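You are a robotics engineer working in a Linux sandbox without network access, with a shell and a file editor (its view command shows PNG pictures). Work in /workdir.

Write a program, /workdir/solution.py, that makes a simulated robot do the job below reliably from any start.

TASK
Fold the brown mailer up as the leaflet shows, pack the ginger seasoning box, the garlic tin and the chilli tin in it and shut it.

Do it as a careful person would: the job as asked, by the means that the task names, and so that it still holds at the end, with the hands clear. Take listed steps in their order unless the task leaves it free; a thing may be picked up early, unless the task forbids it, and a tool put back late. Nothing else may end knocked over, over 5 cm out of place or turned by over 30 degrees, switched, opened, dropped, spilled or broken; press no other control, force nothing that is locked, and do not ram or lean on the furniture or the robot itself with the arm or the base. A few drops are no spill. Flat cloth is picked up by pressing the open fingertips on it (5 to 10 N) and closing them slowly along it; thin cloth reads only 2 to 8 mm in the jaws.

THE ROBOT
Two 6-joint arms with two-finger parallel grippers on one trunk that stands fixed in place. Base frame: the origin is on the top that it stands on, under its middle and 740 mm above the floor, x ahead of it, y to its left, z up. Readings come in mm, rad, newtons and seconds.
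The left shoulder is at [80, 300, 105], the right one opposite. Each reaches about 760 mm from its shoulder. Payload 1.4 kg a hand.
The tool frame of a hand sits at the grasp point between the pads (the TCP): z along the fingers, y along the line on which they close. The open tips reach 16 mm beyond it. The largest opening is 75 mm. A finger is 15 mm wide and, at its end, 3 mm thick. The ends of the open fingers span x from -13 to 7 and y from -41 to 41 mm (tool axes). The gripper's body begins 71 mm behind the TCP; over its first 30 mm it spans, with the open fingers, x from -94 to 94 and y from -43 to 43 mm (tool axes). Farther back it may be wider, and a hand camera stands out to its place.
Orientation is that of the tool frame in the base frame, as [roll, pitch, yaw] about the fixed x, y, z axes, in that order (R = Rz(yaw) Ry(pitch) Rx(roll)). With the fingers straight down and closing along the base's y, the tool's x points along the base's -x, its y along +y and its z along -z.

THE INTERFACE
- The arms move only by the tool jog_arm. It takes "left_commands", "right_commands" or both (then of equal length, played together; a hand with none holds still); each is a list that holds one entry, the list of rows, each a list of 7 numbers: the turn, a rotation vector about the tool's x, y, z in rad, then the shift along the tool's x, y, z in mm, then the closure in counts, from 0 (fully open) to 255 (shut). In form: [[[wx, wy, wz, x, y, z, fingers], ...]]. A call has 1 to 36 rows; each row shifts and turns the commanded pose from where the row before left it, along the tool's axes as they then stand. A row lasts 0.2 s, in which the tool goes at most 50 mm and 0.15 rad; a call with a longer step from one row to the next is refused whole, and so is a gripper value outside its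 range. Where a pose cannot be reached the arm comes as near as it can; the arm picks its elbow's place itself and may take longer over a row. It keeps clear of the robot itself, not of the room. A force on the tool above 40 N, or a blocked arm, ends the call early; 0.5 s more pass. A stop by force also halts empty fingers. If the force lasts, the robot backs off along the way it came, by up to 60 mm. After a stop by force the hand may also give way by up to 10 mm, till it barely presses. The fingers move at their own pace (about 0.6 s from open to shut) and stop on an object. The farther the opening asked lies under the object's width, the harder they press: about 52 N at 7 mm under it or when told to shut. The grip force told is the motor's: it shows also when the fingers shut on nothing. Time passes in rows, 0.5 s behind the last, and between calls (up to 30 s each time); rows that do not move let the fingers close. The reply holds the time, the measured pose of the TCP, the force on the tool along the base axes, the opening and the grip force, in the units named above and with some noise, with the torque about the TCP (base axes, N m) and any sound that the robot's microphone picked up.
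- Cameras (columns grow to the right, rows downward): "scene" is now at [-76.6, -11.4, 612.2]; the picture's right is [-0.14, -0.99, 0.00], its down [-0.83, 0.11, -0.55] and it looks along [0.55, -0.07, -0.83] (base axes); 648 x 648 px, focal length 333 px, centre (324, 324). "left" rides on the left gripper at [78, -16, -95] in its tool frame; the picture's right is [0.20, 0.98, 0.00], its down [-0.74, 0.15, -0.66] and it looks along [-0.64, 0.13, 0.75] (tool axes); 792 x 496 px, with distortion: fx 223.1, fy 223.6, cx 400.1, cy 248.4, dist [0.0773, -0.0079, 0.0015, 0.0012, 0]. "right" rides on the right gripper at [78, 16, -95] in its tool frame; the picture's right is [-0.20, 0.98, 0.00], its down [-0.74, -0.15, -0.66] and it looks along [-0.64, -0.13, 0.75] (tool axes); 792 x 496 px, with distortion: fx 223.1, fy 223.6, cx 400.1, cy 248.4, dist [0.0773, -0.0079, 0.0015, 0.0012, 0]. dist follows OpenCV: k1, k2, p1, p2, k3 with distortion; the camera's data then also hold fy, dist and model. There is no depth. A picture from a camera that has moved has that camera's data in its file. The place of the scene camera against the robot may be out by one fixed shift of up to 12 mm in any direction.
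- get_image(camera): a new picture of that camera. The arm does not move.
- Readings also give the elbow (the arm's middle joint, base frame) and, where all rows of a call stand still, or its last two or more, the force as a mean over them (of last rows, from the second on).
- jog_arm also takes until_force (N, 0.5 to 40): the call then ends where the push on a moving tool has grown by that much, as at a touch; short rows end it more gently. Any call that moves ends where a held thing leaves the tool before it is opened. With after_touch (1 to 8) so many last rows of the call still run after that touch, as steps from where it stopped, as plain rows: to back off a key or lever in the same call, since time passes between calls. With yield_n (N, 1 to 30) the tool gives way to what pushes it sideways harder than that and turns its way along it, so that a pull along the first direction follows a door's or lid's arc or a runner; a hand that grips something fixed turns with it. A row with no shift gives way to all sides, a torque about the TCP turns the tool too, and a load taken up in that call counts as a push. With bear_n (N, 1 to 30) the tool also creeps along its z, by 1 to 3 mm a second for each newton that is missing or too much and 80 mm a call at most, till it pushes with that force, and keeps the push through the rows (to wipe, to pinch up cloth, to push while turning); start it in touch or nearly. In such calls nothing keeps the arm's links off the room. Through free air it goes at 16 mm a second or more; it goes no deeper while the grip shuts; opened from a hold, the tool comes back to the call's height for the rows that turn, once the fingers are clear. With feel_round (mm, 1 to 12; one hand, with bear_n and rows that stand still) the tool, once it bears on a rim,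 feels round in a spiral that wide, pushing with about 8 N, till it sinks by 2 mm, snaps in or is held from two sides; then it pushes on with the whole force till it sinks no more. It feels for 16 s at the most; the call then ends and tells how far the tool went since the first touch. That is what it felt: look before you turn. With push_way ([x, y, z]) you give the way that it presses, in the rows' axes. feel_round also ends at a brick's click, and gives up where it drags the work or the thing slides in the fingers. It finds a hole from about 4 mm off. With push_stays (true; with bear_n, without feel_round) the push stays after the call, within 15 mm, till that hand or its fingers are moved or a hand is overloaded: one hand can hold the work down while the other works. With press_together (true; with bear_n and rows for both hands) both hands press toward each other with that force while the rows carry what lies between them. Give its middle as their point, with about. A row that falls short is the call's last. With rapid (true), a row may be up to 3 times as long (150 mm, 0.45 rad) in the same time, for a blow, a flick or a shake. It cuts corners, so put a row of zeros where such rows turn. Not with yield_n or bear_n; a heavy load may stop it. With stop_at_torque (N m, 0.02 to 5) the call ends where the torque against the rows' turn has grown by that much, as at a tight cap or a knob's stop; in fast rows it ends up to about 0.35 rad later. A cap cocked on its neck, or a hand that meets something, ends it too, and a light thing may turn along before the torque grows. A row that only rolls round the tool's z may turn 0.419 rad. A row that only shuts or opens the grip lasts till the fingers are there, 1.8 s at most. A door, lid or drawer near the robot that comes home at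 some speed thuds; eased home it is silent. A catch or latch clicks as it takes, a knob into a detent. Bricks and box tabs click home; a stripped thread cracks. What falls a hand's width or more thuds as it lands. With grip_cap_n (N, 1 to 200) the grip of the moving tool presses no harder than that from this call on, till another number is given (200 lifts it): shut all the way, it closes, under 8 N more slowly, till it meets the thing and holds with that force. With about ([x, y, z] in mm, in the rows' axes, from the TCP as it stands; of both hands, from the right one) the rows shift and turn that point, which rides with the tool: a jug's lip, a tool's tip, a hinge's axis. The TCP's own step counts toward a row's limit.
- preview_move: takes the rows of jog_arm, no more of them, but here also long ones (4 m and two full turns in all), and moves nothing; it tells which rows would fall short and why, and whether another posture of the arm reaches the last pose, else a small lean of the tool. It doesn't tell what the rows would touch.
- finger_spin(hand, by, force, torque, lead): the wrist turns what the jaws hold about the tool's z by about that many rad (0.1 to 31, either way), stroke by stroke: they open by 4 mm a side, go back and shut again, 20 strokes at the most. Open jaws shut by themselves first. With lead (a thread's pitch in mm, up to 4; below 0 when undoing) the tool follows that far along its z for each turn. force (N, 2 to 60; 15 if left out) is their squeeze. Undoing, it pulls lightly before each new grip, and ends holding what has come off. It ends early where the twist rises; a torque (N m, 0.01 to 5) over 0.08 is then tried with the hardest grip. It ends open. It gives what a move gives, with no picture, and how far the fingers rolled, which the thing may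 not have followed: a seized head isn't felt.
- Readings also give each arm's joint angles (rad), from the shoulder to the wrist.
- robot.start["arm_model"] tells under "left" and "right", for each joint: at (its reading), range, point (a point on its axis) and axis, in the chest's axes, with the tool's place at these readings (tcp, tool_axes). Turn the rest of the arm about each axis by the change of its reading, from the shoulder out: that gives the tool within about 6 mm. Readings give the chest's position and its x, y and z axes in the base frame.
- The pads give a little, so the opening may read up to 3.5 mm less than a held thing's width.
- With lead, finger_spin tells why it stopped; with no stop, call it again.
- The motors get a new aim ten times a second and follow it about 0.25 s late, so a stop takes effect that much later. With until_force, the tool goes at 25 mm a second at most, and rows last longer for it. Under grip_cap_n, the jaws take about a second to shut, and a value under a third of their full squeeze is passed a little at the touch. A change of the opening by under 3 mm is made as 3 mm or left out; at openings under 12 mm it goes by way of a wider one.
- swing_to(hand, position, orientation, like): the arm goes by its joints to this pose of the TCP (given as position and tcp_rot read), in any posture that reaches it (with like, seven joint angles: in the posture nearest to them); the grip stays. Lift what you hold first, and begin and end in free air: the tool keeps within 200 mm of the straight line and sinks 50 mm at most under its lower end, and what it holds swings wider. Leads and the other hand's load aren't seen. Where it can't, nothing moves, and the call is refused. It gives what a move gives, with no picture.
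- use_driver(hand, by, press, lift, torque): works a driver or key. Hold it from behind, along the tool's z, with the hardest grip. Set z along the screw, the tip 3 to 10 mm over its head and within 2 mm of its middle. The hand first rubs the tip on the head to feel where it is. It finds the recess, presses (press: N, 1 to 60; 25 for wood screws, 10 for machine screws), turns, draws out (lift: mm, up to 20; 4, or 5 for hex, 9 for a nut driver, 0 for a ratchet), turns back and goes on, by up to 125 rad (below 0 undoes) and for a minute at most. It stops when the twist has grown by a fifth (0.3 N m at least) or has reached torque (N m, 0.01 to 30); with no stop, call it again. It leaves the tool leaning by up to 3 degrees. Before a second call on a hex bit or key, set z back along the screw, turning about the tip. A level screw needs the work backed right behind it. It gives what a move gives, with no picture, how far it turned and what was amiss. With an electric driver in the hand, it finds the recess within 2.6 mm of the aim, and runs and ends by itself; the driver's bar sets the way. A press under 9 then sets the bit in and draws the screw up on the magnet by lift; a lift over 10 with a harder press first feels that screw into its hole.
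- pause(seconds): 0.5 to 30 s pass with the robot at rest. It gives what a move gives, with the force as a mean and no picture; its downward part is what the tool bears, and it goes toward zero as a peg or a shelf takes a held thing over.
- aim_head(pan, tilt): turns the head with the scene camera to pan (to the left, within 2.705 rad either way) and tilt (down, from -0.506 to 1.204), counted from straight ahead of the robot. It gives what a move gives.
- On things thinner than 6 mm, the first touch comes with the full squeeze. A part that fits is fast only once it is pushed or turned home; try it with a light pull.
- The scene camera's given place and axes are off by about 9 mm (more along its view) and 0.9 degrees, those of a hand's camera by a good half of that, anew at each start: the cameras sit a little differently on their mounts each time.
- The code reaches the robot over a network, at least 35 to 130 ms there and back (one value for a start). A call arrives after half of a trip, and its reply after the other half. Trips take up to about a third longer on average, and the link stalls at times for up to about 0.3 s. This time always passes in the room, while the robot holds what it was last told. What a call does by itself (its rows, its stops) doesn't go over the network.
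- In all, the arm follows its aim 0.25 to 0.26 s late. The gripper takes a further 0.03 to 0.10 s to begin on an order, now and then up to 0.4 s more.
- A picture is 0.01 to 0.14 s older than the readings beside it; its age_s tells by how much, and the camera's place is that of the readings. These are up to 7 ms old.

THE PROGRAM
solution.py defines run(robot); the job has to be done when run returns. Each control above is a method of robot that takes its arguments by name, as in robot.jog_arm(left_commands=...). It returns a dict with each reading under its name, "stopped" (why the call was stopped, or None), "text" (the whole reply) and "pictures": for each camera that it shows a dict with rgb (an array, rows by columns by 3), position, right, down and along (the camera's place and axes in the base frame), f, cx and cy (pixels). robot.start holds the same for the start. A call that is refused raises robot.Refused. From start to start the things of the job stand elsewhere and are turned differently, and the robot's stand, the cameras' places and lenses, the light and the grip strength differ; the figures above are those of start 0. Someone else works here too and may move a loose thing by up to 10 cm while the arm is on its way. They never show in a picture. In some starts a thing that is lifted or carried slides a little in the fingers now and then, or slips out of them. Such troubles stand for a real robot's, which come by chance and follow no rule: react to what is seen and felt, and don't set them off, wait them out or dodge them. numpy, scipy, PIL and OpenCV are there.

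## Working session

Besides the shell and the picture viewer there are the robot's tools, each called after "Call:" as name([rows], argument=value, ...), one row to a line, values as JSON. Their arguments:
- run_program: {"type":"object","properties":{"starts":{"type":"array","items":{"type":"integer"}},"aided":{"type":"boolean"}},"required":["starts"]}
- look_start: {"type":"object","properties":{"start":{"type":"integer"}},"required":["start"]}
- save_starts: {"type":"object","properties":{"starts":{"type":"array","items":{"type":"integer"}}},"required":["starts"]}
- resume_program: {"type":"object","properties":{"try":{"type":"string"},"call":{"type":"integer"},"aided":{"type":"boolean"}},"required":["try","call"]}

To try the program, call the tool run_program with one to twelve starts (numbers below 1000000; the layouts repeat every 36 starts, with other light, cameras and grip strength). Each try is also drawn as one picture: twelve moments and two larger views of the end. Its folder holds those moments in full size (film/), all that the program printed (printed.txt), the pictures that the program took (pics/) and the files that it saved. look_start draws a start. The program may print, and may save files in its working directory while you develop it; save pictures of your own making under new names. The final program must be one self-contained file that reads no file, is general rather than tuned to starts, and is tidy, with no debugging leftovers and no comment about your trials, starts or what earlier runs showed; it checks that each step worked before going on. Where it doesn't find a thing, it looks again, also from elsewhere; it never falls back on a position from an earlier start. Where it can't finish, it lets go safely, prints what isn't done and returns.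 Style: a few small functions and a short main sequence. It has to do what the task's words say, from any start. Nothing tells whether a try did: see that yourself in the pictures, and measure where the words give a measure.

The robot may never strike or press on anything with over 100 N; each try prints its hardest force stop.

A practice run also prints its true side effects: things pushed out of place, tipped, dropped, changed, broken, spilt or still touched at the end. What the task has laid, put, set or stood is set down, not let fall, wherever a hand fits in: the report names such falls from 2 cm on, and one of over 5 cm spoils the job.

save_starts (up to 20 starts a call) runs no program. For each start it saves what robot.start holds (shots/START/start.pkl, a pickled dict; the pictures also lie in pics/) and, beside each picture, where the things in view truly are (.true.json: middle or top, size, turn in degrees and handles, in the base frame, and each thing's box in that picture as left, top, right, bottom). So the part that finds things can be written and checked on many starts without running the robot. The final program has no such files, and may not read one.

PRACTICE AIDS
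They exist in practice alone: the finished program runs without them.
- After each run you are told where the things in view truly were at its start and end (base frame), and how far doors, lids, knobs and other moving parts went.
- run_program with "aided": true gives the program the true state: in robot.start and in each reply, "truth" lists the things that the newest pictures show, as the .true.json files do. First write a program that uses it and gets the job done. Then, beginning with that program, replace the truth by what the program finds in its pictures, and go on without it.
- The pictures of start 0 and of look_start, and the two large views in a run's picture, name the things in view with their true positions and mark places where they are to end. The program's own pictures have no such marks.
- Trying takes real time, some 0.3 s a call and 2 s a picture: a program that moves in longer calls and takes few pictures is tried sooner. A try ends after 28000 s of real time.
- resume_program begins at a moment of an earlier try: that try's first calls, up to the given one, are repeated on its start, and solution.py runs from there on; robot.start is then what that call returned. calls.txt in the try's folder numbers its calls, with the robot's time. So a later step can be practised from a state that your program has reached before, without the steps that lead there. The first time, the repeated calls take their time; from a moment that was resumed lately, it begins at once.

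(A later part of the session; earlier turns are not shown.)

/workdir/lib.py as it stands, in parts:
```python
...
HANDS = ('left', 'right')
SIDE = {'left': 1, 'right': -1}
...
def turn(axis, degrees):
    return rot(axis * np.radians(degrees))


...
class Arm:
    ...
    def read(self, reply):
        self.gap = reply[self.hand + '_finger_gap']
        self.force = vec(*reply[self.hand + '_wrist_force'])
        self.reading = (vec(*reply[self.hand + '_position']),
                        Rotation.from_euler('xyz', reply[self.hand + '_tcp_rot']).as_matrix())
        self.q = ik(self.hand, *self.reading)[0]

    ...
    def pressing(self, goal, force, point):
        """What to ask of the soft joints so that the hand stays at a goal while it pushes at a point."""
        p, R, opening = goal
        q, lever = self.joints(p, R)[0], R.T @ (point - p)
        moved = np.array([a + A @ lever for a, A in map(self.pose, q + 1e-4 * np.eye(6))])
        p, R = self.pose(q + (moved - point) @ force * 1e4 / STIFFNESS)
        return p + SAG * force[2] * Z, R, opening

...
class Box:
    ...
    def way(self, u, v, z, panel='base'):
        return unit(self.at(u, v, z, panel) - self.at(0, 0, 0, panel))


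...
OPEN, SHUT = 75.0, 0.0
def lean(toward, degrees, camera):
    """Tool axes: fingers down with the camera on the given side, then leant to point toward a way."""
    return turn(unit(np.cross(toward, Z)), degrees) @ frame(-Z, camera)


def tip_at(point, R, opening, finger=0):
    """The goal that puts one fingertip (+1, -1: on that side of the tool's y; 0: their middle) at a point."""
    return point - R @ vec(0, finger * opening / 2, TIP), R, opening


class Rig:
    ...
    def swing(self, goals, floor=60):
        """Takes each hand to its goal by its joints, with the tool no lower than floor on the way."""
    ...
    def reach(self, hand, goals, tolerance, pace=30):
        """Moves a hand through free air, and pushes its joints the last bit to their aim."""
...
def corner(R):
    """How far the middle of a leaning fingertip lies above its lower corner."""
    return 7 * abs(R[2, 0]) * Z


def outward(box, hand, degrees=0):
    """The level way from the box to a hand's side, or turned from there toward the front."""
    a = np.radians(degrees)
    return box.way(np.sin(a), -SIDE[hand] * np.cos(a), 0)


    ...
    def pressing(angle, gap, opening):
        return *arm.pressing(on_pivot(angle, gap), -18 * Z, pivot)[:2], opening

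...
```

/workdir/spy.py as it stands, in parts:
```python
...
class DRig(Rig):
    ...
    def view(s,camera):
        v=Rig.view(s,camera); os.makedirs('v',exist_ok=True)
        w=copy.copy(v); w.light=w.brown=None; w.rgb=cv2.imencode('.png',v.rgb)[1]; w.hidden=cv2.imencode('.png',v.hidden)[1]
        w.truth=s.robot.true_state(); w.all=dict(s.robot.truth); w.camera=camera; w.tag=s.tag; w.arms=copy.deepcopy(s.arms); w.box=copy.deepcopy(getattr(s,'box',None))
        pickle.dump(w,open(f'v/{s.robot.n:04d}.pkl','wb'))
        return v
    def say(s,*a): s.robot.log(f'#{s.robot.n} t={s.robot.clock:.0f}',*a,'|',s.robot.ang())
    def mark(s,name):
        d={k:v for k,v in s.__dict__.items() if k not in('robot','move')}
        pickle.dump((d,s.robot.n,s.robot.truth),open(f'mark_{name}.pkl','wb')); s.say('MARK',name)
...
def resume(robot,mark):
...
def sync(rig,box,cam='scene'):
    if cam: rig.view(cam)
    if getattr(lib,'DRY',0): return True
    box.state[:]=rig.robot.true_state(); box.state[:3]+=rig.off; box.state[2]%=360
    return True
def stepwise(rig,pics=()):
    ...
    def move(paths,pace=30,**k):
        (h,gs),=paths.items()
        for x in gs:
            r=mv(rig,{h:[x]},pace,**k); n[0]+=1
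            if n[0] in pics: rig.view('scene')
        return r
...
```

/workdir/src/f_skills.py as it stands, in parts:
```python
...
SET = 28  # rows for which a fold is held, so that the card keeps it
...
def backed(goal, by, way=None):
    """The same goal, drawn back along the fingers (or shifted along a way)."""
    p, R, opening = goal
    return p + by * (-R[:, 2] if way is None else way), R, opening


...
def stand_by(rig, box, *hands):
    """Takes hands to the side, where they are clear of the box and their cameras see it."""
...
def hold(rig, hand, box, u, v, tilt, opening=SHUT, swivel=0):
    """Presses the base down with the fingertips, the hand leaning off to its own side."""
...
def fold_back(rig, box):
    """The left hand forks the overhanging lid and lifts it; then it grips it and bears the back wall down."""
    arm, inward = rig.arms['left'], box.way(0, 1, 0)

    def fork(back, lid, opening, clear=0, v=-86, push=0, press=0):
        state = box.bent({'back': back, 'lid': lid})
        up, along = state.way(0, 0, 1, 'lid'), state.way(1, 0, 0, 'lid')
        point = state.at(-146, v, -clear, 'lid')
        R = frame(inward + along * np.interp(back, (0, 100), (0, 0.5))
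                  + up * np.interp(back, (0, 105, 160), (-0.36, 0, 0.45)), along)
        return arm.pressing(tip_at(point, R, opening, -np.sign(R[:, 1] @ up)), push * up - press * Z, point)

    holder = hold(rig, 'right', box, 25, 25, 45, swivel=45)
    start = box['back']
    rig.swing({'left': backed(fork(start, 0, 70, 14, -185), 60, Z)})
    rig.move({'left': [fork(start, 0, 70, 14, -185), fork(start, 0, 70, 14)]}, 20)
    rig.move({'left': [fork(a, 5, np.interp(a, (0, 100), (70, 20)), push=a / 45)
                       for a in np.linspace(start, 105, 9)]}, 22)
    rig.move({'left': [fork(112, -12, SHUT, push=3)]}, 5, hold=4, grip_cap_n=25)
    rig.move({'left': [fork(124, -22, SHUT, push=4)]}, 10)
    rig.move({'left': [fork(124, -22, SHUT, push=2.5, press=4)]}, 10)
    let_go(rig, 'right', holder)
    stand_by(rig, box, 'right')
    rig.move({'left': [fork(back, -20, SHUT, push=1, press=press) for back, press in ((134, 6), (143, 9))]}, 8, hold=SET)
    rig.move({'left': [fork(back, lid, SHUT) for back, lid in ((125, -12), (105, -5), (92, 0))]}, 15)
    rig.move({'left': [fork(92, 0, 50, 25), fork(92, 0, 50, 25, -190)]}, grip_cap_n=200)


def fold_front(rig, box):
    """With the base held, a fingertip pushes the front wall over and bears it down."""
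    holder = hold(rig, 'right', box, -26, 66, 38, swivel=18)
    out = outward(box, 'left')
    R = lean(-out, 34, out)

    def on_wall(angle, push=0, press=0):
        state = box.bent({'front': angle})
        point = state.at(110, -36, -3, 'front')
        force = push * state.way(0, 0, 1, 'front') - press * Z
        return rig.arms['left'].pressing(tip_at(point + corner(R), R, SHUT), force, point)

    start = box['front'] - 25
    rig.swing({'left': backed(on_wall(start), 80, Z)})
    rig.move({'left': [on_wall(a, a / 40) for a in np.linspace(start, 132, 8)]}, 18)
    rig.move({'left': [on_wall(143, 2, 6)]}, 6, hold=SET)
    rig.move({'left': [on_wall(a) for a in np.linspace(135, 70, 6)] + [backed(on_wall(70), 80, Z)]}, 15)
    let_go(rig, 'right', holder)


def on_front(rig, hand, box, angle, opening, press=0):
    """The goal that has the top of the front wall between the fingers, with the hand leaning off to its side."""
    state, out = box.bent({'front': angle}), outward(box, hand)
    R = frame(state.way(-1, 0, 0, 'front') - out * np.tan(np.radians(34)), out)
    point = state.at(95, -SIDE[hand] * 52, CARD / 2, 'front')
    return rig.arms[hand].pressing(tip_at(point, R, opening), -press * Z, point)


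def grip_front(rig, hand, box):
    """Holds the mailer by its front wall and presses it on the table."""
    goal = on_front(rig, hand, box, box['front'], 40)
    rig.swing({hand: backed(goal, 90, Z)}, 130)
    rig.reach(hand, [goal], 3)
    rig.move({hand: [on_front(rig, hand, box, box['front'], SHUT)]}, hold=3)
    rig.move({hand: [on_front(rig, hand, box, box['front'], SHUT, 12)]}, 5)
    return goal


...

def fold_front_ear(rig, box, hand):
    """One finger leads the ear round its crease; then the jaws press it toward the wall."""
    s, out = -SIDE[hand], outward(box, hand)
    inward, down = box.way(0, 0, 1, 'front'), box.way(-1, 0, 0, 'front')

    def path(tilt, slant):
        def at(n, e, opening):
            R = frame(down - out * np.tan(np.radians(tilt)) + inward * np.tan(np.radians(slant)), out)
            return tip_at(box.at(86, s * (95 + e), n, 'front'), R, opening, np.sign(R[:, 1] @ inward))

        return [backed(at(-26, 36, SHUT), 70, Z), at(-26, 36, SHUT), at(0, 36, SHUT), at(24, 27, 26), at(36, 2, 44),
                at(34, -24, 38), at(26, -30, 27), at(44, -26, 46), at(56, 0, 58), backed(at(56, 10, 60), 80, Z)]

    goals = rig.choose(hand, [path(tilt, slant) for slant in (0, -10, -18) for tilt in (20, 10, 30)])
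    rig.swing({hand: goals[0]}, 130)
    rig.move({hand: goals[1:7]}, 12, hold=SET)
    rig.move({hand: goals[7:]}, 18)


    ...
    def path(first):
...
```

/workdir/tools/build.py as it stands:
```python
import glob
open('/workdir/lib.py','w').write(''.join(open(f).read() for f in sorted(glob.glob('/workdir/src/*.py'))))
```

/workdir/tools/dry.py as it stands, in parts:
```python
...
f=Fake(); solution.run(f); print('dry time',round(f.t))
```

```bash
cd /workdir; cut -c1-210 runs/035_start20/log.txt; ls runs/035_start20/v
```

```text
#178 grip L(206,51,128) e(-1,0,-1) F(1,-1,2) g40  | T(273,5,2)183 fr=79 ba=77 in+=10 in-=11
#179 grip L(205,51,37) e(-2,0,-2) F(1,0,2) g40  | T(273,5,2)183 fr=79 ba=77 in+=10 in-=11
#180 grip L(206,50,38) e(-1,-2,-1) F(0,1,2) g2  | T(271,4,2)183 fr=79 ba=76 in+=10 in-=11
#181 grip L(205,52,34) e(10,-20,12) F(0,1,14) g2  | T(272,4,2)183 fr=79 ba=76 in+=10 in-=11
#184 fe R(193,-135,95) e(0,-1,-1) F(1,1,2) g0  | T(272,4,2)183 fr=79 ba=76 in+=10 in-=11
#186 fe R(227,-68,32) e(1,-2,-1) F(-1,-2,0) g27  | T(276,7,2)186 fr=79 ba=76 fe+=154 in+=10 in-?11
#187 fe R(243,-105,115) e(1,0,0) F(0,0,-1) g61  | T(276,7,2)186 fr=79 ba=76 fe+=90 in+?10 in-?11
#188 fe R(242,-267,154) e(0,-1,-1) F(0,0,-1) g75  | T(276,7,2)186 fr=79 ba=76 fe+=90 in+=10 in-=11
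#189 t=426 MARK fe | T(276,7,2)186 fr=79 ba=76 fe+=90 in+=10 in-=11
#191 be R(385,-179,47) e(1,-1,-1) F(-2,1,1) g0  | T(276,7,2)186 fr=79 ba=76 fe+?90 in+=10 in-?11
#193 be R(318,-53,23) e(-3,-1,-1) F(-1,0,1) g0  | T(276,7,2)186 fr=79 ba=66 fe+=90 be+=139 in+=10 in-?11
#194 be R(327,-179,59) e(4,-1,-3) F(-2,0,0) g0  | T(276,7,2)186 fr=79 ba?66 fe+=90 be+=81 in+=10 in-?11
#195 be R(243,-264,154) e(1,-2,-1) F(0,0,-1) g75  | T(276,7,2)186 fr=79 ba=65 fe+=90 be+?81 in+=10 in-=11
#196 t=449 MARK be | T(276,7,2)186 fr=79 ba=65 fe+=90 be+?81 in+=10 in-=11
#198 raise R(430,-176,102) e(1,-2,-1) F(-2,0,-1) g0  | T(276,7,2)186 fr=79 ba=65 fe+=90 be+=81 in+=10 in-=11
#199 raise R(342,-87,105) e(2,-1,0) F(4,0,0) g0  | T(276,7,4)186 t2 fr=81 ba=92 fe+=90 be+=81 in+?10 in-?11
#200 raise R(412,-163,90) e(2,-3,-1) F(-3,-1,0) g0  | T(276,7,2)186 fr=79 ba=78 fe+?90 be+=81 in+=10 in-=11
#201 raise R(241,-264,154) e(0,-2,0) F(0,0,1) g75  | T(276,7,2)186 fr=79 ba=78 fe+=90 be+?81 in+=10 in-=11
#203 raise L(214,51,36) e(10,-18,10) F(-1,6,13) g2  | T(277,7,2)186 fr=89 ba=77 fe+=90 be+=81 in+?10 in-=11
#204 t=465 MARK ready | T(277,7,2)186 fr=89 ba=77 fe+=90 be+=81 in+?10 in-=11
#205 roll R(297,-245,69) e(0,-1,-1) F(0,0,0) g0  | T(277,6,2)186 fr=89 ba=77 fe+=90 be+?81 in+=10 in-=11
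#206 roll R(297,-244,7) e(0,0,0) F(0,0,1) g0  | T(277,6,2)186 fr=89 ba=77 fe+=90 be+?81 in+=10 in-=11
#207 roll R(291,-209,5) e(-1,-2,-2) F(2,-2,0) g0  | T(277,6,2)186 fr=89 ba=77 fe+=90 be+=81 to+=3 in+=16 in-?11
#208 roll R(292,-196,18) e(1,-6,-3) F(2,-10,4) g0  | T(277,7,2)186 fr=89 ba=77 fe+=90 be+=81 to+=8 in+=30 in-?11
#209 roll R(291,-187,40) e(2,-4,-3) F(1,-3,-2) g0  | T(277,7,2)186 fr=89 ba=77 fe+=90 be+=81 ou+=10 to+=11 in+=28 in-?11
#210 roll R(290,-176,60) e(2,-3,-4) F(2,-1,-2) g0  | T(277,7,2)186 fr=89 ba?77 fe+=90 be+=81 ou+=25 to+=9 in+=24 in-?11
#211 roll R(288,-161,78) e(1,-3,-2) F(0,-1,-1) g0  | T(277,7,2)186 fr=89 ba?77 fe+=90 be+=81 ou+=39 to+=8 in+=22 in-?11
#212 roll R(284,-145,80) e(-1,-1,0) F(2,-3,0) g50  | T(277,7,2)186 fr=89 ba?77 fe+=90 be+=81 ou+=60 to+=8 in+=22 in-?11
#213 roll R(280,-115,84) e(-1,-2,0) F(2,-1,0) g60  | T(277,7,2)186 fr=89 ba?77 fe+=90 be+=86 ou+=79 to+=7 in+=21 in-?11
#215 roll R(275,-89,80) e(-3,-3,-1) F(2,-2,1) g57  | T(277,7,2)186 fr=89 ba?77 fe+=90 be+=90 ou+=90 to+=9 in+=23 in-?11
#217 roll R(276,-78,73) e(-2,4,6) F(0,0,2) g51  | T(277,7,2)187 fr=89 ba=76 fe+=90 be+=91 ou+=90 to+=20 in+=36 in-?11
#219 roll R(277,-79,62) e(0,5,4) F(0,0,2) g45  | T(277,7,2)187 fr=89 ba=76 fe+=90 be+=89 ou+=88 to+=23 in+=65 in-?11
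#221 roll R(277,-81,51) e(1,3,2) F(-1,0,1) g37  | T(277,7,2)187 fr=89 ba=76 fe+=90 be+=89 ou+=88 to+=22 in+=97 in-?11
#223 roll R(277,-83,43) e(1,4,4) F(-2,0,8) g25  | T(277,7,2)187 fr=89 ba=76 fe+=90 be+=90 ou+=90 to+=24 in+=121 in-?11
#225 roll R(277,-88,38) e(-1,3,10) F(-4,-1,25) g18  | T(277,7,2)187 fr=89 ba=76 fe+=90 be+=90 ou+=90 to+=30 in+=122 in-?11
#226 roll R(277,-88,38) e(-1,2,9) F(-4,-2,25) g16  | T(277,7,2)187 fr=89 ba=77 fe+=90 be+=90 ou+=90 to+=38 in+=120 in-?11
#227 roll R(279,-82,28) e(0,8,2) F(-1,0,2) g35  | T(277,7,2)187 fr=89 ba=77 fe+=90 be+=89 ou+=90 to+=30 in+=118 in-?11
#228 roll R(281,-90,103) e(2,1,1) F(0,1,0) g35  | T(277,7,2)187 fr=89 ba?77 fe+=90 be+=81 ou+=51 to+=16 in+=68 in-?11
#229 roll R(242,-264,155) e(0,-2,0) F(1,0,0) g75  | T(277,7,2)187 fr=89 ba=77 fe+=90 be+?81 ou+?51 to+=16 in+?68 in-=11
#230 t=498 MARK rolled | T(277,7,2)187 fr=89 ba=77 fe+=90 be+?81 ou+?51 to+=16 in+?68 in-=11
0177.pkl
0182.pkl
0189.pkl
0196.pkl
0202.pkl
0204.pkl
0214.pkl
0216.pkl
0218.pkl
0220.pkl
0222.pkl
0224.pkl
0230.pkl
0231.pkl
```

```bash
cd /workdir
python3 - <<'E'
s=open('src/f_skills.py').read()
a=s.index("def fold_front(rig"); b=s.index("def on_front")
open('/workdir/src/old_fold_front.txt','w').write(s[a:b]); s=s[:a]+s[b:]
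s=s.replace("for back, press in ((134, 6), (143, 9))]}, 8, hold=SET)","for back, press in ((134, 6), (142, 12), (147, 24))]}, 8, hold=SET)")
s=s.replace("for back, lid in ((125, -12), (105, -5), (92, 0))]}, 15)","for back, lid in ((140, -20), (125, -12), (105, -5), (94, 0))]}, 15)")
s=s.replace("[fork(92, 0, 50, 25), fork(92, 0, 50, 25, -190)]","[fork(92, 0, 50, 25), fork(92, 0, 50, 25, -190)]")
a=s.index("def grip_front"); b=s.index("def fold_front_ear")
s=s[:a]+'''def grip_front(rig, hand, box, angle):
    """Holds the mailer by its front wall, at the given angle, and presses it on the table."""
    goal = on_front(rig, hand, box, box['front'], 40)
    rig.swing({hand: backed(goal, 90, Z)}, 130)
    rig.reach(hand, [goal], 3)
    rig.move({hand: [on_front(rig, hand, box, box['front'], SHUT)]}, hold=3)
    tilt_front(rig, hand, box, angle)


def tilt_front(rig, hand, box, angle):
    rig.move({hand: [on_front(rig, hand, box, a, SHUT, 10) for a in np.linspace(box['front'], angle, 3)]}, 8)
    box['front'] = angle


def release_front(rig, hand, box):
    goal = on_front(rig, hand, box, box['front'], 40)
    rig.move({hand: [(*goal[:2], SHUT), goal, backed(goal, 90, Z)]}, 20)


'''+s[b:]
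open('src/f_skills.py','w').write(s)
E
python3 tools/build.py
cat > solution.py <<'E'
import sys; sys.path.insert(0,'/workdir')
from spy import *
@guarded
def run(robot):
    rig=resume(robot,f'/workdir/runs/021_start20/mark_levered.pkl'); box=rig.box; sync(rig,box)
    def step(tag,f,*a):
        rig.tag=tag; r=f(rig,box,*a); return r
    h='right'; o='left'
    def see(n=None): stand_by(rig,box,h); sync(rig,box); n and rig.mark(n)
    stand_by(rig,box,*HANDS)
    step('back',fold_back); stand_by(rig,box,*HANDS); see('back')
    rig.tag='grip'; grip_front(rig,o,box,78); sync(rig,box)
    step('fe',fold_front_ear,h); see('fe'); step('be',fold_back_ear,h); see('be'); step('raise',raise_back,h); see()
    tilt_front(rig,o,box,89); sync(rig,box); rig.mark('ready')
    stepwise(rig,(12,13)); step('roll',roll_side,h); del rig.move; see('rolled'); rig.view(h)
E
python3 tools/dry.py 20 | tail -5
```

```text
dry time 153
```

Call:
resume_program(try="021_start20", call=145, aided=true)

```text
start 20: the program ran to its end; ended at 475 s after 71 calls; force stops 0; side effects: kit box front is still touched; picture: runs/036_start20/film.png
truly, at the start (base frame, mm): brown mailer middle [246.0, 115.0, 2.0], turned 105.0 degrees; ginger seasoning box middle [297.0, 403.0, 17.0], turned 33.0 degrees; brown mailer inside top [243.0, 114.0, 3.0], turned 105.0 degrees; garlic tin middle [248.0, 478.0, 17.0], turned 33.0 degrees; chilli tin middle [199.0, 553.0, 17.0], turned 33.0 degrees; brown mailer right front ear middle [300.0, 253.0, 2.0], turned to -0.0 degrees (shut 90.0, open 0.0); brown mailer front wall middle [331.0, 137.0, 2.0], turned to 0.0 degrees (shut 90.0, open 0.0); brown mailer right outer wall middle [213.0, 241.0, 2.0], turned to -0.0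 degrees (shut 90.0, open 0.0); brown mailer right wall top middle [204.0, 274.0, 2.0], turned to 0.0 degrees (shut 90.0, open 0.0); brown mailer right inner wall middle [196.0, 307.0, 2.0], turned to 0.0 degrees (shut 90.0, open 0.0); white prep board middle [248.0, 478.0, 4.0], turned 33.0 degrees; brown mailer left inner wall middle [297.0, -78.0, 2.0], turned to 0.0 degrees (shut 90.0, open 0.0); brown mailer left wall top middle [288.0, -44.0, 2.0], turned to 0.0 degrees (shut 90.0, open 0.0); brown mailer left front ear middle [361.0, 21.0, 2.0], turned to -0.0 degrees (shut 90.0, open 0.0); brown mailer right back ear middle [132.0, 209.0, 2.0], turned to 0.0 degrees (shut 90.0, open 0.0); brown mailer left outer wall middle [280.0, -11.0, 2.0], turned to -0.0 degrees (shut 90.0, open 0.0)
truly, at the end (base frame, mm): brown mailer middle [288.0, 9.0, 2.0], turned -82.0 degrees; ginger seasoning box middle [300.0, 404.0, 17.0], turned 34.0 degrees; brown mailer inside top [292.0, 9.0, 3.0], turned -82.0 degrees; garlic tin middle [250.0, 479.0, 17.0], turned 34.0 degrees; chilli tin middle [200.0, 554.0, 17.0], turned 34.0 degrees; brown mailer left front ear middle [215.0, 119.0, 32.0], turned to -0.0 degrees (shut 90.0, open 0.0); brown mailer front wall middle [231.0, 1.0, 33.0], turned to 89.0 degrees (shut 90.0, open 0.0); brown mailer left outer wall middle [270.0, 137.0, 2.0], turned to 0.5 degrees (shut 90.0, open 0.0); brown mailer left wall top middle [265.0, 172.0, 2.0], turned to -0.1 degrees (shut 90.0, open 0.0); brown mailer back wall middle [347.0, 17.0, 33.0], turned to 83.9 degrees (shut 90.0, open 0.0); brown mailer left back ear middle [335.0, 136.0, 31.0], turned to -11.3 degrees (shut 90.0, open 0.0); brown mailer left inner wall middle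 [260.0, 205.0, 8.0], turned to 11.1 degrees (shut 90.0, open 0.0); brown mailer left lid wing middle [348.0, 128.0, 118.0], turned to -4.1 degrees (shut 90.0, open 0.0); brown mailer right front ear middle [270.0, -90.0, 32.0], turned to 89.4 degrees (shut 90.0, open 0.0); brown mailer lid middle [362.0, 19.0, 118.0], turned to -5.7 degrees (shut 90.0, open 0.0); brown mailer right back ear middle [336.0, -83.0, 34.0], turned to 84.7 degrees (shut 90.0, open 0.0)
truly, parts that move: brown mailer right front ear turns from 90 (shut) to 0 (open) degrees: -0 at the start, -0 to 154.6 on the way, 89.4 at the end; brown mailer front wall turns from 90 (shut) to 0 (open) degrees: 0 at the start, 0 to 89 on the way, 89 at the end; brown mailer right outer wall turns from 90 (shut) to 0 (open) degrees: -0 at the start, -0 to 90.4 on the way, 50.6 at the end; brown mailer right wall top turns from 90 (shut) to 0 (open) degrees: 0 at the start, -0.4 to 89.7 on the way, 47 at the end; brown mailer right inner wall turns from 90 (shut) to 0 (open) degrees: 0 at the start, 0 to 84.8 on the way, 45 at the end; brown mailer left inner wall turns from 90 (shut) to 0 (open) degrees: 0 at the start, 0 to 11.1 on the way, 11.1 at the end; brown mailer left wall top turns from 90 (shut) to 0 (open) degrees: 0 at the start, -0.4 to 0 on the way, -0.1 at the end; brown mailer left front ear turns from 90 (shut) to 0 (open) degrees: -0 at the start, -0 to -0 on the way, -0 at the end
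```

```bash
cd /workdir; cut -c1-210 runs/036_start20/log.txt | sed -n '12,200p'; ls runs/036_start20/v
```

```text
#158 back R(207,-52,128) e(0,1,1) F(0,1,-1) g0  | T(263,7,2)178 fr?61 ba=113 li=-8 in+?10 in-=11 wi-=-7
#159 back R(242,-261,154) e(1,0,-1) F(-1,0,-2) g75  | T(263,6,2)178 fr=61 ba=112 li=-8 in+?10 in-=11 wi-=-7
#161 back L(248,94,46) e(25,-36,38) F(-1,0,16) g3  | T(258,4,2)177 fr=61 ba=148 li=-19 in+=10 be-=-28 in-=11 wi-=-18
#162 back L(322,94,89) e(2,1,-2) F(-2,-1,-1) g2  | T(279,3,3)184 t1 fr=61 ba=97 li=-3 in+=10 be-=-11 in-=11 wi-=-2
#163 back L(325,195,89) e(1,0,-2) F(-2,-1,0) g50  | T(278,3,2)184 fr?61 ba?97 li=-4 in+=10 be-=-11 in-=11 wi-=-4
#164 back L(243,274,155) e(1,-1,0) F(0,1,-2) g75 R(242,-261,155) e(0,1,1) F(-1,-1,1) g75  | T(278,3,2)184 fr?61 ba?97 li?-4 in+=10 be-=-11 in-=11 wi-=-4
#165 back R(242,-261,155) e(0,1,1) F(-1,0,1) g75  | T(278,3,2)184 fr?61 ba?97 li?-4 in+=10 be-=-11 in-=11 wi-=-4
#166 t=374 MARK back | T(278,3,2)184 fr?61 ba?97 li?-4 in+=10 be-=-11 in-=11 wi-=-4
#167 grip L(199,48,125) e(-1,0,0) F(0,0,2) g40  | T(278,3,2)184 fr=61 ba=85 li=-4 in+=10 be-=-11 in-=11 wi-=-4
#168 grip L(201,47,35) e(0,-1,0) F(-1,0,1) g40  | T(278,3,2)184 fr=61 ba=85 li=-4 in+=10 be-=-11 in-=11 wi-=-4
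#169 grip L(201,47,36) e(1,-1,0) F(-1,0,2) g2  | T(278,3,2)184 fr=60 ba=85 li=-4 in+=10 be-=-11 in-=11 wi-=-4
#170 grip L(212,47,37) e(12,-19,13) F(-3,0,11) g2  | T(280,2,2)184 fr=77 ba=84 li=-4 in+=10 be-=-11 in-=11 wi-=-4
#173 fe R(202,-137,94) e(0,0,0) F(1,1,1) g0  | T(279,1,2)184 fr=77 ba=84 li?-4 in+=10 be-=-11 in-=11 wi-?-4
#175 fe R(235,-71,33) e(1,-2,0) F(0,-1,1) g27  | T(286,7,2)187 fr=77 ba=83 li?-4 fe+=154 be+=-11 in+=10 be-=-11 in-?11 wi-?-4
#176 fe R(253,-104,117) e(3,3,1) F(0,0,0) g61  | T(286,7,2)187 fr=77 ba=83 li?-4 fe+=90 be+=-11 in+?10 be-=-11 in-?11 wi-?-4
#177 fe R(242,-267,154) e(0,0,0) F(1,0,-1) g75  | T(286,7,2)187 fr=77 ba=83 li=-4 fe+=90 be+?-11 in+=10 be-=-11 in-=11 wi-=-4
#178 t=402 MARK fe | T(286,7,2)187 fr=77 ba=83 li=-4 fe+=90 be+?-11 in+=10 be-=-11 in-=11 wi-=-4
#180 be R(403,-170,50) e(1,0,-1) F(-3,0,0) g0  | T(285,7,2)187 fr=77 ba=83 li?-4 fe+?90 be+=-11 in+=10 be-=-11 in-?11 wi-?-4
#182 be R(326,-51,20) e(-3,1,-1) F(0,-1,1) g0  | T(285,6,2)186 fr=77 ba=76 li=-4 fe+=90 be+=145 in+?10 be-?-11 in-?11 wi-?-4
#183 be R(337,-177,57) e(3,0,-1) F(-2,1,0) g0  | T(285,6,2)186 fr=77 ba=73 li?-4 fe+=90 be+=85 in+=10 be-?-11 in-?11 wi-?-4
#184 be R(248,-262,154) e(-1,0,0) F(0,-1,-2) g75  | T(285,6,2)186 fr=77 ba=73 li=-4 fe+=90 be+?85 in+=10 be-=-11 in-=11 wi-=-4
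#185 t=425 MARK be | T(285,6,2)186 fr=77 ba=73 li=-4 fe+=90 be+?85 in+=10 be-=-11 in-=11 wi-=-4
#187 raise R(425,-177,112) e(-1,0,0) F(-3,0,-2) g0  | T(285,6,2)186 fr=77 ba=73 li?-4 fe+=90 be+=85 in+=10 be-=-11 in-=11 wi-?-4
#188 raise R(352,-86,104) e(4,1,-1) F(4,0,1) g0  | T(285,6,3)186 t2 fr=78 ba=92 fe+=90 be+=85 in+?10 wi+=3 be-?-11 in-?11 wi-?-4
#189 raise R(420,-161,91) e(1,0,0) F(-4,1,0) g0  | T(285,6,2)186 fr=77 ba=86 fe+?90 be+=85 in+=10 wi+=2 be-=-11 in-=11 wi-?-4
#190 raise R(246,-263,154) e(-1,0,-1) F(2,1,0) g75  | T(285,6,2)186 fr=77 ba=85 li=-4 fe+=90 be+=85 in+?10 wi+?2 be-=-11 in-=11 wi-=-4
#192 raise L(225,49,37) e(10,-16,9) F(-1,1,7) g2  | T(286,5,2)186 fr=89 ba=84 li=-4 fe+=90 be+=85 in+?10 wi+?2 be-=-11 in-=11 wi-=-4
#193 t=440 MARK ready | T(286,5,2)186 fr=89 ba=84 li=-4 fe+=90 be+=85 in+?10 wi+?2 be-=-11 in-=11 wi-=-4
#194 roll R(306,-246,69) e(0,0,-1) F(-2,0,0) g0  | T(286,5,2)186 fr=89 ba=84 li?-4 fe+?90 be+?85 in+=10 wi+?2 be-=-11 in-=11 wi-=-4
#195 roll R(305,-245,7) e(-1,1,0) F(0,0,2) g0  | T(286,5,2)186 fr=89 ba=84 li?-4 fe+?90 be+?85 in+=10 wi+?2 be-=-11 in-=11 wi-=-4
#196 roll R(299,-209,4) e(-2,-1,-3) F(1,-3,0) g0  | T(286,5,2)186 fr=89 ba=84 li?-4 fe+=90 be+=85 to+=3 in+=16 wi+?2 be-=-11 in-?11 wi-?-4
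#197 roll R(298,-195,18) e(-1,-3,-3) F(2,-5,0) g0  | T(286,5,2)186 fr=89 ba=84 li?-4 fe+=90 be+=85 to+=11 in+=29 wi+?2 be-=-11 in-?11 wi-?-4
#198 roll R(298,-187,40) e(-1,-1,-4) F(0,-2,-2) g0  | T(286,5,2)186 fr=89 ba=84 li?-4 fe+=90 be+=85 ou+=13 to+=10 in+=26 wi+?2 be-=-11 in-?11 wi-?-4
#199 roll R(297,-176,61) e(0,-1,-3) F(0,-1,-3) g0  | T(286,5,2)186 fr=89 ba=84 li?-4 fe+=90 be+=85 ou+=27 to+=8 in+=22 wi+=2 be-?-11 in-?11 wi-?-4
#200 roll R(295,-161,78) e(0,-1,-3) F(1,0,-1) g0  | T(286,5,2)186 fr=89 ba=84 li?-4 fe+=90 be+=85 ou+=40 to+=8 in+=22 wi+=2 be-?-11 in-?11 wi-?-4
#201 roll R(292,-146,79) e(-2,1,-1) F(1,-1,0) g50  | T(286,5,2)186 fr=89 ba=84 li?-4 fe+=90 be+=85 ou+=61 to+=7 in+=21 wi+=2 be-?-11 in-?11 wi-?-4
#202 roll R(289,-115,84) e(-2,0,0) F(3,-2,0) g60  | T(286,5,2)186 fr=89 ba=84 li?-4 fe+=90 be+=88 ou+=80 to+=6 in+=20 wi+=2 be-?-11 in-?11 wi-?-4
#203 roll R(286,-88,81) e(-1,0,1) F(0,-4,2) g57  | T(286,5,2)186 fr=89 ba=83 li?-4 fe+=90 be+=90 ou+=90 to+=9 in+=23 be-?-11 in-?11 wi-?-4
#204 roll R(291,-82,73) e(3,3,6) F(1,-8,6) g51  | T(288,9,2)188 fr=89 ba=83 li?-4 fe+=90 be+=90 ou+=90 to+=18 in+=34 wi+=3 be-?-11 in-?11 wi-?-4
#205 roll R(291,-77,62) e(5,8,5) F(1,0,1) g45  | T(288,9,2)188 fr=89 ba=83 li?-4 fe+=90 be+=90 ou+=90 to+=42 in+=39 be-?-11 in-?11 wi-?-4
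#206 roll R(291,-79,52) e(5,7,3) F(0,0,1) g36  | T(288,9,2)188 fr=89 ba=83 li?-4 fe+=90 be+=89 ou+=87 to+=73 in+=41 be-?-11 in-?11 wi-?-4
#208 roll R(289,-83,41) e(4,6,3) F(-1,-1,4) g24  | T(288,9,2)188 fr=89 ba=84 li?-4 fe+=90 be+=90 ou+=89 to+=90 in+=59 be-?-11 in-?11 wi-?-4
#210 roll R(290,-88,38) e(3,4,9) F(-2,-2,23) g14  | T(288,9,2)188 fr=89 ba=84 li?-4 fe+=89 be+=89 ou+=89 to+=84 in+=83 be-?-11 in-?11 wi-?-4
#211 roll R(290,-88,38) e(2,5,9) F(-3,-3,22) g13  | T(288,9,2)188 fr=89 ba=84 li?-4 fe+=89 be+=89 ou+=89 to+=83 in+=85 be-?-11 in-?11 wi-?-4
#212 roll R(289,-85,29) e(1,7,2) F(-2,0,1) g35  | T(288,9,2)188 fr=89 ba=84 li?-4 fe+=89 be+=89 ou+=88 to+=81 in+=74 be-?-11 in-?11 wi-?-4
#213 roll R(289,-90,103) e(1,2,1) F(0,0,0) g35  | T(288,9,2)188 fr=89 ba=84 li?-4 fe+=89 be+=85 ou+=51 to+=47 in+=45 be-?-11 in-?11 wi-?-4
#214 roll R(247,-265,153) e(-2,0,-1) F(1,2,0) g75  | T(288,9,2)188 fr=89 ba=84 li=-6 fe+=89 be+=85 ou+?51 to+?47 in+?45 be-=-11 in-=11 wi-=-4
#215 t=474 MARK rolled | T(288,9,2)188 fr=89 ba=84 li=-6 fe+=89 be+=85 ou+?51 to+?47 in+?45 be-=-11 in-=11 wi-=-4
0146.pkl
0166.pkl
0171.pkl
0178.pkl
0185.pkl
0191.pkl
0193.pkl
0207.pkl
0209.pkl
0215.pkl
0216.pkl
```

```bash
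cd /workdir
cat > solution.py <<'E'
import sys; sys.path.insert(0,'/workdir')
from spy import *
@guarded
def run(robot):
    rig=resume(robot,f'/workdir/runs/036_start20/mark_ready.pkl'); box=rig.box; sync(rig,box,None)
    hand='right'; s, arm = -SIDE[hand], rig.arms[hand]; out = outward(box, hand); rig.tag='roll'
    def at(v, h, tilt, opening=SHUT, push=(0, 0)):
        R = turn(np.cross(-out, Z), tilt) @ lean(box.way(-1, 0, 0), np.interp(tilt, (0, 45), (20, 0)), box.way(1, 0, 0))
        point = box.at(4, s * v, h)
        goal = tip_at(point + corner(R), R, opening, -np.sign(R[:, 1] @ out))
        return arm.pressing(goal, -push[0] * out - push[1] * Z, point)
    def astride(angle, radius, outer_v, outer_h, push=(0, 0)):
        v, h = 96 - radius * np.sin(np.radians(angle)), 65 + radius * np.cos(np.radians(angle))
        return at(v, h, np.degrees(np.arctan2(h - outer_h, outer_v - v)), np.hypot(outer_v - v, h - outer_h), push)
    rig.swing({hand: at(250, 70, 50)})
    rig.reach(hand, [at(250, 7, 50)], 2)
    rig.move({hand: [at(212, 7, 50)]}, 12)
    rig.move({hand: [at(98 + r * np.cos(np.radians(a)), r * np.sin(np.radians(a)), 50, push=(a / 50, 0))
                     for a, r in ((12, 100), (25, 101), (38, 103), (50, 104))]
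              + [at(135, 98, 50, 50, (1, 0)), at(100, 106, 50, 60, (1, 0)), astride(30, 42, 110, 56, (2, 0))]}, 15)
    rig.move({hand: [astride(55, 36, 106, 52, (1, 2)), astride(80, 32, 104, 50, (0, 3)), astride(110, 30, 103, 46, (0, 3))]}, 8)
    rig.move({hand: [astride(135, 34, 103, 36, (0, 2))]}, 8); rig.view('scene'); rig.mark('astride')
    for h,press in ((25,0),(12,0),(12,-5),(16,10)):
        rig.move({hand: [at(60, h+8, 0, 44),at(60, h, 0, 44)]}, 8); sync(rig,box)
        g=at(90,h,0,10,(0,press)); rig.move({hand: [(*g[:2],25)]}, 5); rig.move({hand: [(*g[:2],SHUT)]}, 5,hold=4); rig.view('scene'); rig.view('right'); rig.say('squeezed',h,press)
    rig.move({hand: [at(78, 24, 0, 35), at(78, 100, 0, 35)]}, 15); stand_by(rig,box,hand); sync(rig,box); rig.mark('rolled')
E
python3 tools/dry.py 20 | tail -5
```

```text
dry time 43
```

Call:
resume_program(try="036_start20", call=193, aided=true)

```text
start 20: the program ran to its end; ended at 493 s after 34 calls; force stops 0; side effects: kit box front is still touched; picture: runs/037_start20/film.png
truly, at the start (base frame, mm): brown mailer middle [246.0, 115.0, 2.0], turned 105.0 degrees; ginger seasoning box middle [297.0, 403.0, 17.0], turned 33.0 degrees; brown mailer inside top [243.0, 114.0, 3.0], turned 105.0 degrees; garlic tin middle [248.0, 478.0, 17.0], turned 33.0 degrees; chilli tin middle [199.0, 553.0, 17.0], turned 33.0 degrees; brown mailer right front ear middle [300.0, 253.0, 2.0], turned to -0.0 degrees (shut 90.0, open 0.0); brown mailer front wall middle [331.0, 137.0, 2.0], turned to 0.0 degrees (shut 90.0, open 0.0); brown mailer right outer wall middle [213.0, 241.0, 2.0], turned to -0.0 degrees (shut 90.0, open 0.0); brown mailer right wall top middle [204.0, 274.0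, 2.0], turned to 0.0 degrees (shut 90.0, open 0.0); brown mailer right inner wall middle [196.0, 307.0, 2.0], turned to 0.0 degrees (shut 90.0, open 0.0); white prep board middle [248.0, 478.0, 4.0], turned 33.0 degrees; brown mailer left inner wall middle [297.0, -78.0, 2.0], turned to 0.0 degrees (shut 90.0, open 0.0); brown mailer left wall top middle [288.0, -44.0, 2.0], turned to 0.0 degrees (shut 90.0, open 0.0); brown mailer left front ear middle [361.0, 21.0, 2.0], turned to -0.0 degrees (shut 90.0, open 0.0); brown mailer right back ear middle [132.0, 209.0, 2.0], turned to 0.0 degrees (shut 90.0, open 0.0); brown mailer left outer wall middle [280.0, -11.0, 2.0], turned to -0.0 degrees (shut 90.0, open 0.0)
truly, at the end (base frame, mm): brown mailer middle [288.0, 7.0, 2.0], turned -83.0 degrees; ginger seasoning box middle [300.0, 404.0, 17.0], turned 34.0 degrees; brown mailer inside top [292.0, 8.0, 3.0], turned -83.0 degrees; garlic tin middle [250.0, 479.0, 17.0], turned 34.0 degrees; chilli tin middle [200.0, 554.0, 17.0], turned 34.0 degrees; brown mailer left front ear middle [216.0, 120.0, 32.0], turned to -0.0 degrees (shut 90.0, open 0.0); brown mailer front wall middle [231.0, 0.0, 33.0], turned to 88.6 degrees (shut 90.0, open 0.0); brown mailer left outer wall middle [272.0, 136.0, 2.0], turned to 0.6 degrees (shut 90.0, open 0.0); brown mailer left wall top middle [268.0, 171.0, 2.0], turned to -0.1 degrees (shut 90.0, open 0.0); brown mailer back wall middle [348.0, 15.0, 33.0], turned to 82.4 degrees (shut 90.0, open 0.0); brown mailer left back ear middle [338.0, 134.0, 31.0], turned to -11.3 degrees (shut 90.0, open 0.0); brown mailer left inner wall middle [264.0, 204.0, 8.0], turned to 11.1 degrees (shut 90.0, open 0.0); brown mailer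 right front ear middle [267.0, -91.0, 32.0], turned to 89.4 degrees (shut 90.0, open 0.0); brown mailer left lid wing middle [353.0, 126.0, 117.0], turned to -4.1 degrees (shut 90.0, open 0.0); brown mailer lid middle [365.0, 17.0, 117.0], turned to -6.1 degrees (shut 90.0, open 0.0); brown mailer right inner wall middle [301.0, -99.0, 68.0], turned to 65.8 degrees (shut 90.0, open 0.0)
truly, parts that move: brown mailer right front ear turns from 90 (shut) to 0 (open) degrees: -0 at the start, -0 to 154.6 on the way, 89.4 at the end; brown mailer front wall turns from 90 (shut) to 0 (open) degrees: 0 at the start, 0 to 89 on the way, 88.6 at the end; brown mailer right outer wall turns from 90 (shut) to 0 (open) degrees: -0 at the start, -0 to 90.4 on the way, 51.4 at the end; brown mailer right wall top turns from 90 (shut) to 0 (open) degrees: 0 at the start, -0.4 to 78.3 on the way, 43.7 at the end; brown mailer right inner wall turns from 90 (shut) to 0 (open) degrees: 0 at the start, 0 to 111.9 on the way, 65.8 at the end; brown mailer left inner wall turns from 90 (shut) to 0 (open) degrees: 0 at the start, 0 to 11.1 on the way, 11.1 at the end; brown mailer left wall top turns from 90 (shut) to 0 (open) degrees: 0 at the start, -0.4 to 0 on the way, -0.1 at the end; brown mailer left front ear turns from 90 (shut) to 0 (open) degrees: -0 at the start, -0 to -0 on the way, -0 at the end
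```

```bash
cd /workdir; cut -c1-210 runs/037_start20/log.txt | sed 's/ li[?=]-[0-9]//; s/ be-.*//'; ls runs/037_start20/v
```

```text
#194 roll R(312,-245,70) e(0,0,0) F(1,0,2) g0  | T(286,5,2)186 fr=89 ba=84 fe+?90 be+?85 in+=10 wi+?2
#195 roll R(311,-244,6) e(-1,1,-1) F(1,0,0) g0  | T(286,5,2)186 fr=89 ba=84 fe+?90 be+?85 in+=10 wi+?2
#196 roll R(305,-209,5) e(-2,-1,-2) F(1,-3,0) g0  | T(286,5,2)186 fr=89 ba=84 fe+=90 be+=85 to+=3 in+=16 wi+?2
#197 roll R(293,-87,82) e(-1,0,1) F(2,-3,2) g57  | T(286,8,2)187 fr=89 ba=82 fe+=90 be+=90 ou+=90 to+=8 in+=22
#198 roll R(297,-78,52) e(5,7,3) F(-1,-1,1) g36  | T(287,9,2)188 fr=89 ba=81 fe+=90 be+=89 ou+=87 to+=76 in+=38
#199 roll R(295,-79,42) e(3,7,3) F(1,0,4) g31  | T(287,9,2)188 fr=89 ba=82 fe+=90 be+=89 ou+=88 to+=78 in+=58
#200 t=459 MARK astride | T(287,9,2)188 fr=89 ba=82 fe+=90 be+=89 ou+=88 to+=78 in+=58
#201 roll R(293,-73,28) e(0,5,1) F(0,1,2) g44  | T(287,8,2)188 fr=89 ba=82 fe+=90 be+=89 ou+=88 to+=78 in+=61
#203 roll R(295,-83,27) e(-3,5,0) F(0,4,1) g23  | T(287,8,2)188 fr=89 ba=82 fe+=90 be+=89 ou+=89 to+=78 in+=83
#204 roll R(296,-88,27) e(-2,0,0) F(0,0,0) g8  | T(288,8,2)188 fr=88 ba=83 fe+=90 be+=90 ou+=90 to+=72 in+=108
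#206 t=466 squeezed 25 0 | T(288,8,2)188 fr=88 ba=83 fe+=90 be+?90 ou+=90 to+=72 in+=108
#207 roll R(294,-75,14) e(-2,0,0) F(0,0,2) g44  | T(288,8,2)187 fr=88 ba=83 fe+=90 be+?90 ou+=90 to+=71 in+=108
#209 roll R(297,-84,14) e(0,4,0) F(2,2,0) g25  | T(288,8,2)187 fr=88 ba=83 fe+=90 be+?90 ou+=89 to+=65 in+=102
#210 roll R(297,-88,14) e(0,0,0) F(0,0,1) g8  | T(288,8,2)187 fr=88 ba=83 fe+=90 be+?90 ou+=90 to+=69 in+=111
#212 t=471 squeezed 12 0 | T(288,8,2)187 fr=88 ba=83 fe+=90 be+?90 ou+=90 to+=69 in+=111
#213 roll R(295,-74,14) e(0,2,0) F(1,1,1) g44  | T(288,8,2)187 fr=88 ba=83 fe+=89 be+?90 ou+=87 to+=58 in+=88
#215 roll R(299,-82,18) e(-3,3,0) F(0,2,0) g25  | T(288,8,2)187 fr=89 ba=83 fe+=90 be+?90 ou+=89 to+=63 in+=100
#216 roll R(299,-87,18) e(-3,-2,-1) F(0,-1,0) g8  | T(288,8,2)187 fr=89 ba=83 fe+=90 be+?90 ou+=90 to+=68 in+=112
#218 t=482 squeezed 12 -5 | T(288,8,2)187 fr=89 ba=83 fe+=90 be+?90 ou+=90 to+=68 in+=112
#219 roll R(296,-74,19) e(0,2,1) F(0,0,1) g44  | T(288,8,2)187 fr=89 ba=83 fe+=89 be+?90 ou+=87 to+=57 in+=89
#221 roll R(291,-91,11) e(1,4,0) F(2,2,1) g25  | T(288,8,2)187 fr=89 ba=83 fe+=90 be+?90 ou+=90 to+=67 in+=105
#222 roll R(290,-90,11) e(0,4,1) F(2,3,0) g8  | T(288,7,2)187 fr=89 ba=83 fe+=90 be+?90 ou+=90 to+=69 in+=111
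#224 t=488 squeezed 16 10 | T(288,7,2)187 fr=89 ba=83 fe+=90 be+?90 ou+=90 to+=69 in+=111
#225 roll R(300,-88,102) e(3,1,0) F(0,1,-2) g35  | T(288,7,2)187 fr=89 ba=82 fe+=89 be+?90 ou+=51 to+=44 in+=66
#226 roll R(250,-261,154) e(-1,1,0) F(1,1,-1) g75  | T(288,7,2)187 fr=89 ba=82 fe+=89 be+?90 ou+?51 to+?44 in+=66
#227 t=493 MARK rolled | T(288,7,2)187 fr=89 ba=82 fe+=89 be+?90 ou+?51 to+?44 in+=66
0200.pkl
0202.pkl
0205.pkl
0206.pkl
0208.pkl
0211.pkl
0212.pkl
0214.pkl
0217.pkl
0218.pkl
0220.pkl
0223.pkl
0224.pkl
0227.pkl
```

```bash
cd /workdir; python3 - <<'E'
s=open('solution.py').read()
a=s.index("    rig.swing({hand: at(250, 70, 50)})")
s=s[:a]+'''    rig.move({hand: [at(60, 33, 0, 44),at(60, 25, 0, 44)]}, 8)
    g=at(90,25,0,10); rig.move({hand: [(*g[:2],25)]}, 5); rig.move({hand: [(*g[:2],SHUT)]}, 5,hold=4,grip_cap_n=15); rig.view('scene')
    for h,press in ((24,5),(23,10),(22,15),(21,22),(20,30)):
        g=at(90,h,0,10,(0,press)); rig.move({hand: [(*g[:2],SHUT)]}, 5,hold=2); rig.say(h,press)
    rig.view('scene'); rig.view('right'); g=at(90,25,0,10); rig.move({hand: [(*g[:2],SHUT)]}, 5)
    rig.move({hand: [at(78, 24, 0, 35), at(78, 100, 0, 35)]}, 15,grip_cap_n=200); stand_by(rig,box,hand); sync(rig,box); rig.mark('rolled')
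'''
s=s.replace("036_start20/mark_ready","037_start20/mark_astride")
open('solution.py','w').write(s)
E
python3 tools/dry.py 20 | tail -5
```

```text
dry time 20
```

Call:
resume_program(try="037_start20", call=200, aided=true)

```text
start 20: the program ran to its end; ended at 482 s after 15 calls; force stops 0; side effects: kit box front is still touched; picture: runs/038_start20/film.png
truly, at the start (base frame, mm): brown mailer middle [246.0, 115.0, 2.0], turned 105.0 degrees; ginger seasoning box middle [297.0, 403.0, 17.0], turned 33.0 degrees; brown mailer inside top [243.0, 114.0, 3.0], turned 105.0 degrees; garlic tin middle [248.0, 478.0, 17.0], turned 33.0 degrees; chilli tin middle [199.0, 553.0, 17.0], turned 33.0 degrees; brown mailer right front ear middle [300.0, 253.0, 2.0], turned to -0.0 degrees (shut 90.0, open 0.0); brown mailer front wall middle [331.0, 137.0, 2.0], turned to 0.0 degrees (shut 90.0, open 0.0); brown mailer right outer wall middle [213.0, 241.0, 2.0], turned to -0.0 degrees (shut 90.0, open 0.0); brown mailer right wall top middle [204.0, 274.0, 2.0], turned to 0.0 degrees (shut 90.0, open 0.0); brown mailer right inner wall middle [196.0, 307.0, 2.0], turned to 0.0 degrees (shut 90.0, open 0.0); white prep board middle [248.0, 478.0, 4.0], turned 33.0 degrees; brown mailer left inner wall middle [297.0, -78.0, 2.0], turned to 0.0 degrees (shut 90.0, open 0.0); brown mailer left wall top middle [288.0, -44.0, 2.0], turned to 0.0 degrees (shut 90.0, open 0.0); brown mailer left front ear middle [361.0, 21.0, 2.0], turned to -0.0 degrees (shut 90.0, open 0.0); brown mailer right back ear middle [132.0, 209.0, 2.0], turned to 0.0 degrees (shut 90.0, open 0.0); brown mailer left outer wall middle [280.0, -11.0, 2.0], turned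 to -0.0 degrees (shut 90.0, open 0.0)
truly, at the end (base frame, mm): brown mailer middle [287.0, 0.0, 5.0], turned -84.0 degrees; ginger seasoning box middle [300.0, 404.0, 17.0], turned 34.0 degrees; brown mailer inside top [291.0, 1.0, 7.0], turned -84.0 degrees; garlic tin middle [250.0, 479.0, 17.0], turned 34.0 degrees; chilli tin middle [200.0, 554.0, 17.0], turned 34.0 degrees; brown mailer left front ear middle [217.0, 114.0, 31.0], turned to 0.1 degrees (shut 90.0, open 0.0); brown mailer front wall middle [230.0, -5.0, 37.0], turned to 88.7 degrees (shut 90.0, open 0.0); brown mailer left outer wall middle [273.0, 129.0, 2.0], turned to 2.5 degrees (shut 90.0, open 0.0); brown mailer left wall top middle [269.0, 164.0, 2.0], turned to -0.1 degrees (shut 90.0, open 0.0); brown mailer back wall middle [348.0, 8.0, 37.0], turned to 81.4 degrees (shut 90.0, open 0.0); brown mailer left back ear middle [340.0, 127.0, 30.0], turned to -11.3 degrees (shut 90.0, open 0.0); brown mailer left inner wall middle [266.0, 197.0, 8.0], turned to 11.1 degrees (shut 90.0, open 0.0); brown mailer right front ear middle [265.0, -97.0, 40.0], turned to 89.4 degrees (shut 90.0, open 0.0); brown mailer left lid wing middle [355.0, 123.0, 116.0], turned to -4.1 degrees (shut 90.0, open 0.0); brown mailer lid middle [366.0, 13.0, 121.0], turned to -5.8 degrees (shut 90.0, open 0.0); brown mailer right wall top middle [301.0, -134.0, 64.0], turned to 44.2 degrees (shut 90.0, open 0.0)
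truly, parts that move: brown mailer right front ear turns from 90 (shut) to 0 (open) degrees: -0 at the start, -0 to 90.3 on the way, 89.4 at the end; brown mailer front wall turns from 90 (shut) to 0 (open) degrees: 0 at the start, 0 to 91.2 on the way, 88.7 at the end; brown mailer right outer wall turns from 90 (shut) to 0 (open) degrees: -0 at the start, -0 to 90.4 on the way, 51.6 at the end; brown mailer right wall top turns from 90 (shut) to 0 (open) degrees: 0 at the start, -0.4 to 78.7 on the way, 44.2 at the end; brown mailer right inner wall turns from 90 (shut) to 0 (open) degrees: 0 at the start, 0 to 110.3 on the way, 62 at the end; brown mailer left inner wall turns from 90 (shut) to 0 (open) degrees: 0 at the start, 0 to 11.1 on the way, 11.1 at the end; brown mailer left wall top turns from 90 (shut) to 0 (open) degrees: 0 at the start, -0.1 to 0 on the way, -0.1 at the end; brown mailer left front ear turns from 90 (shut) to 0 (open) degrees: -0 at the start, -0 to 0.1 on the way, 0.1 at the end
```

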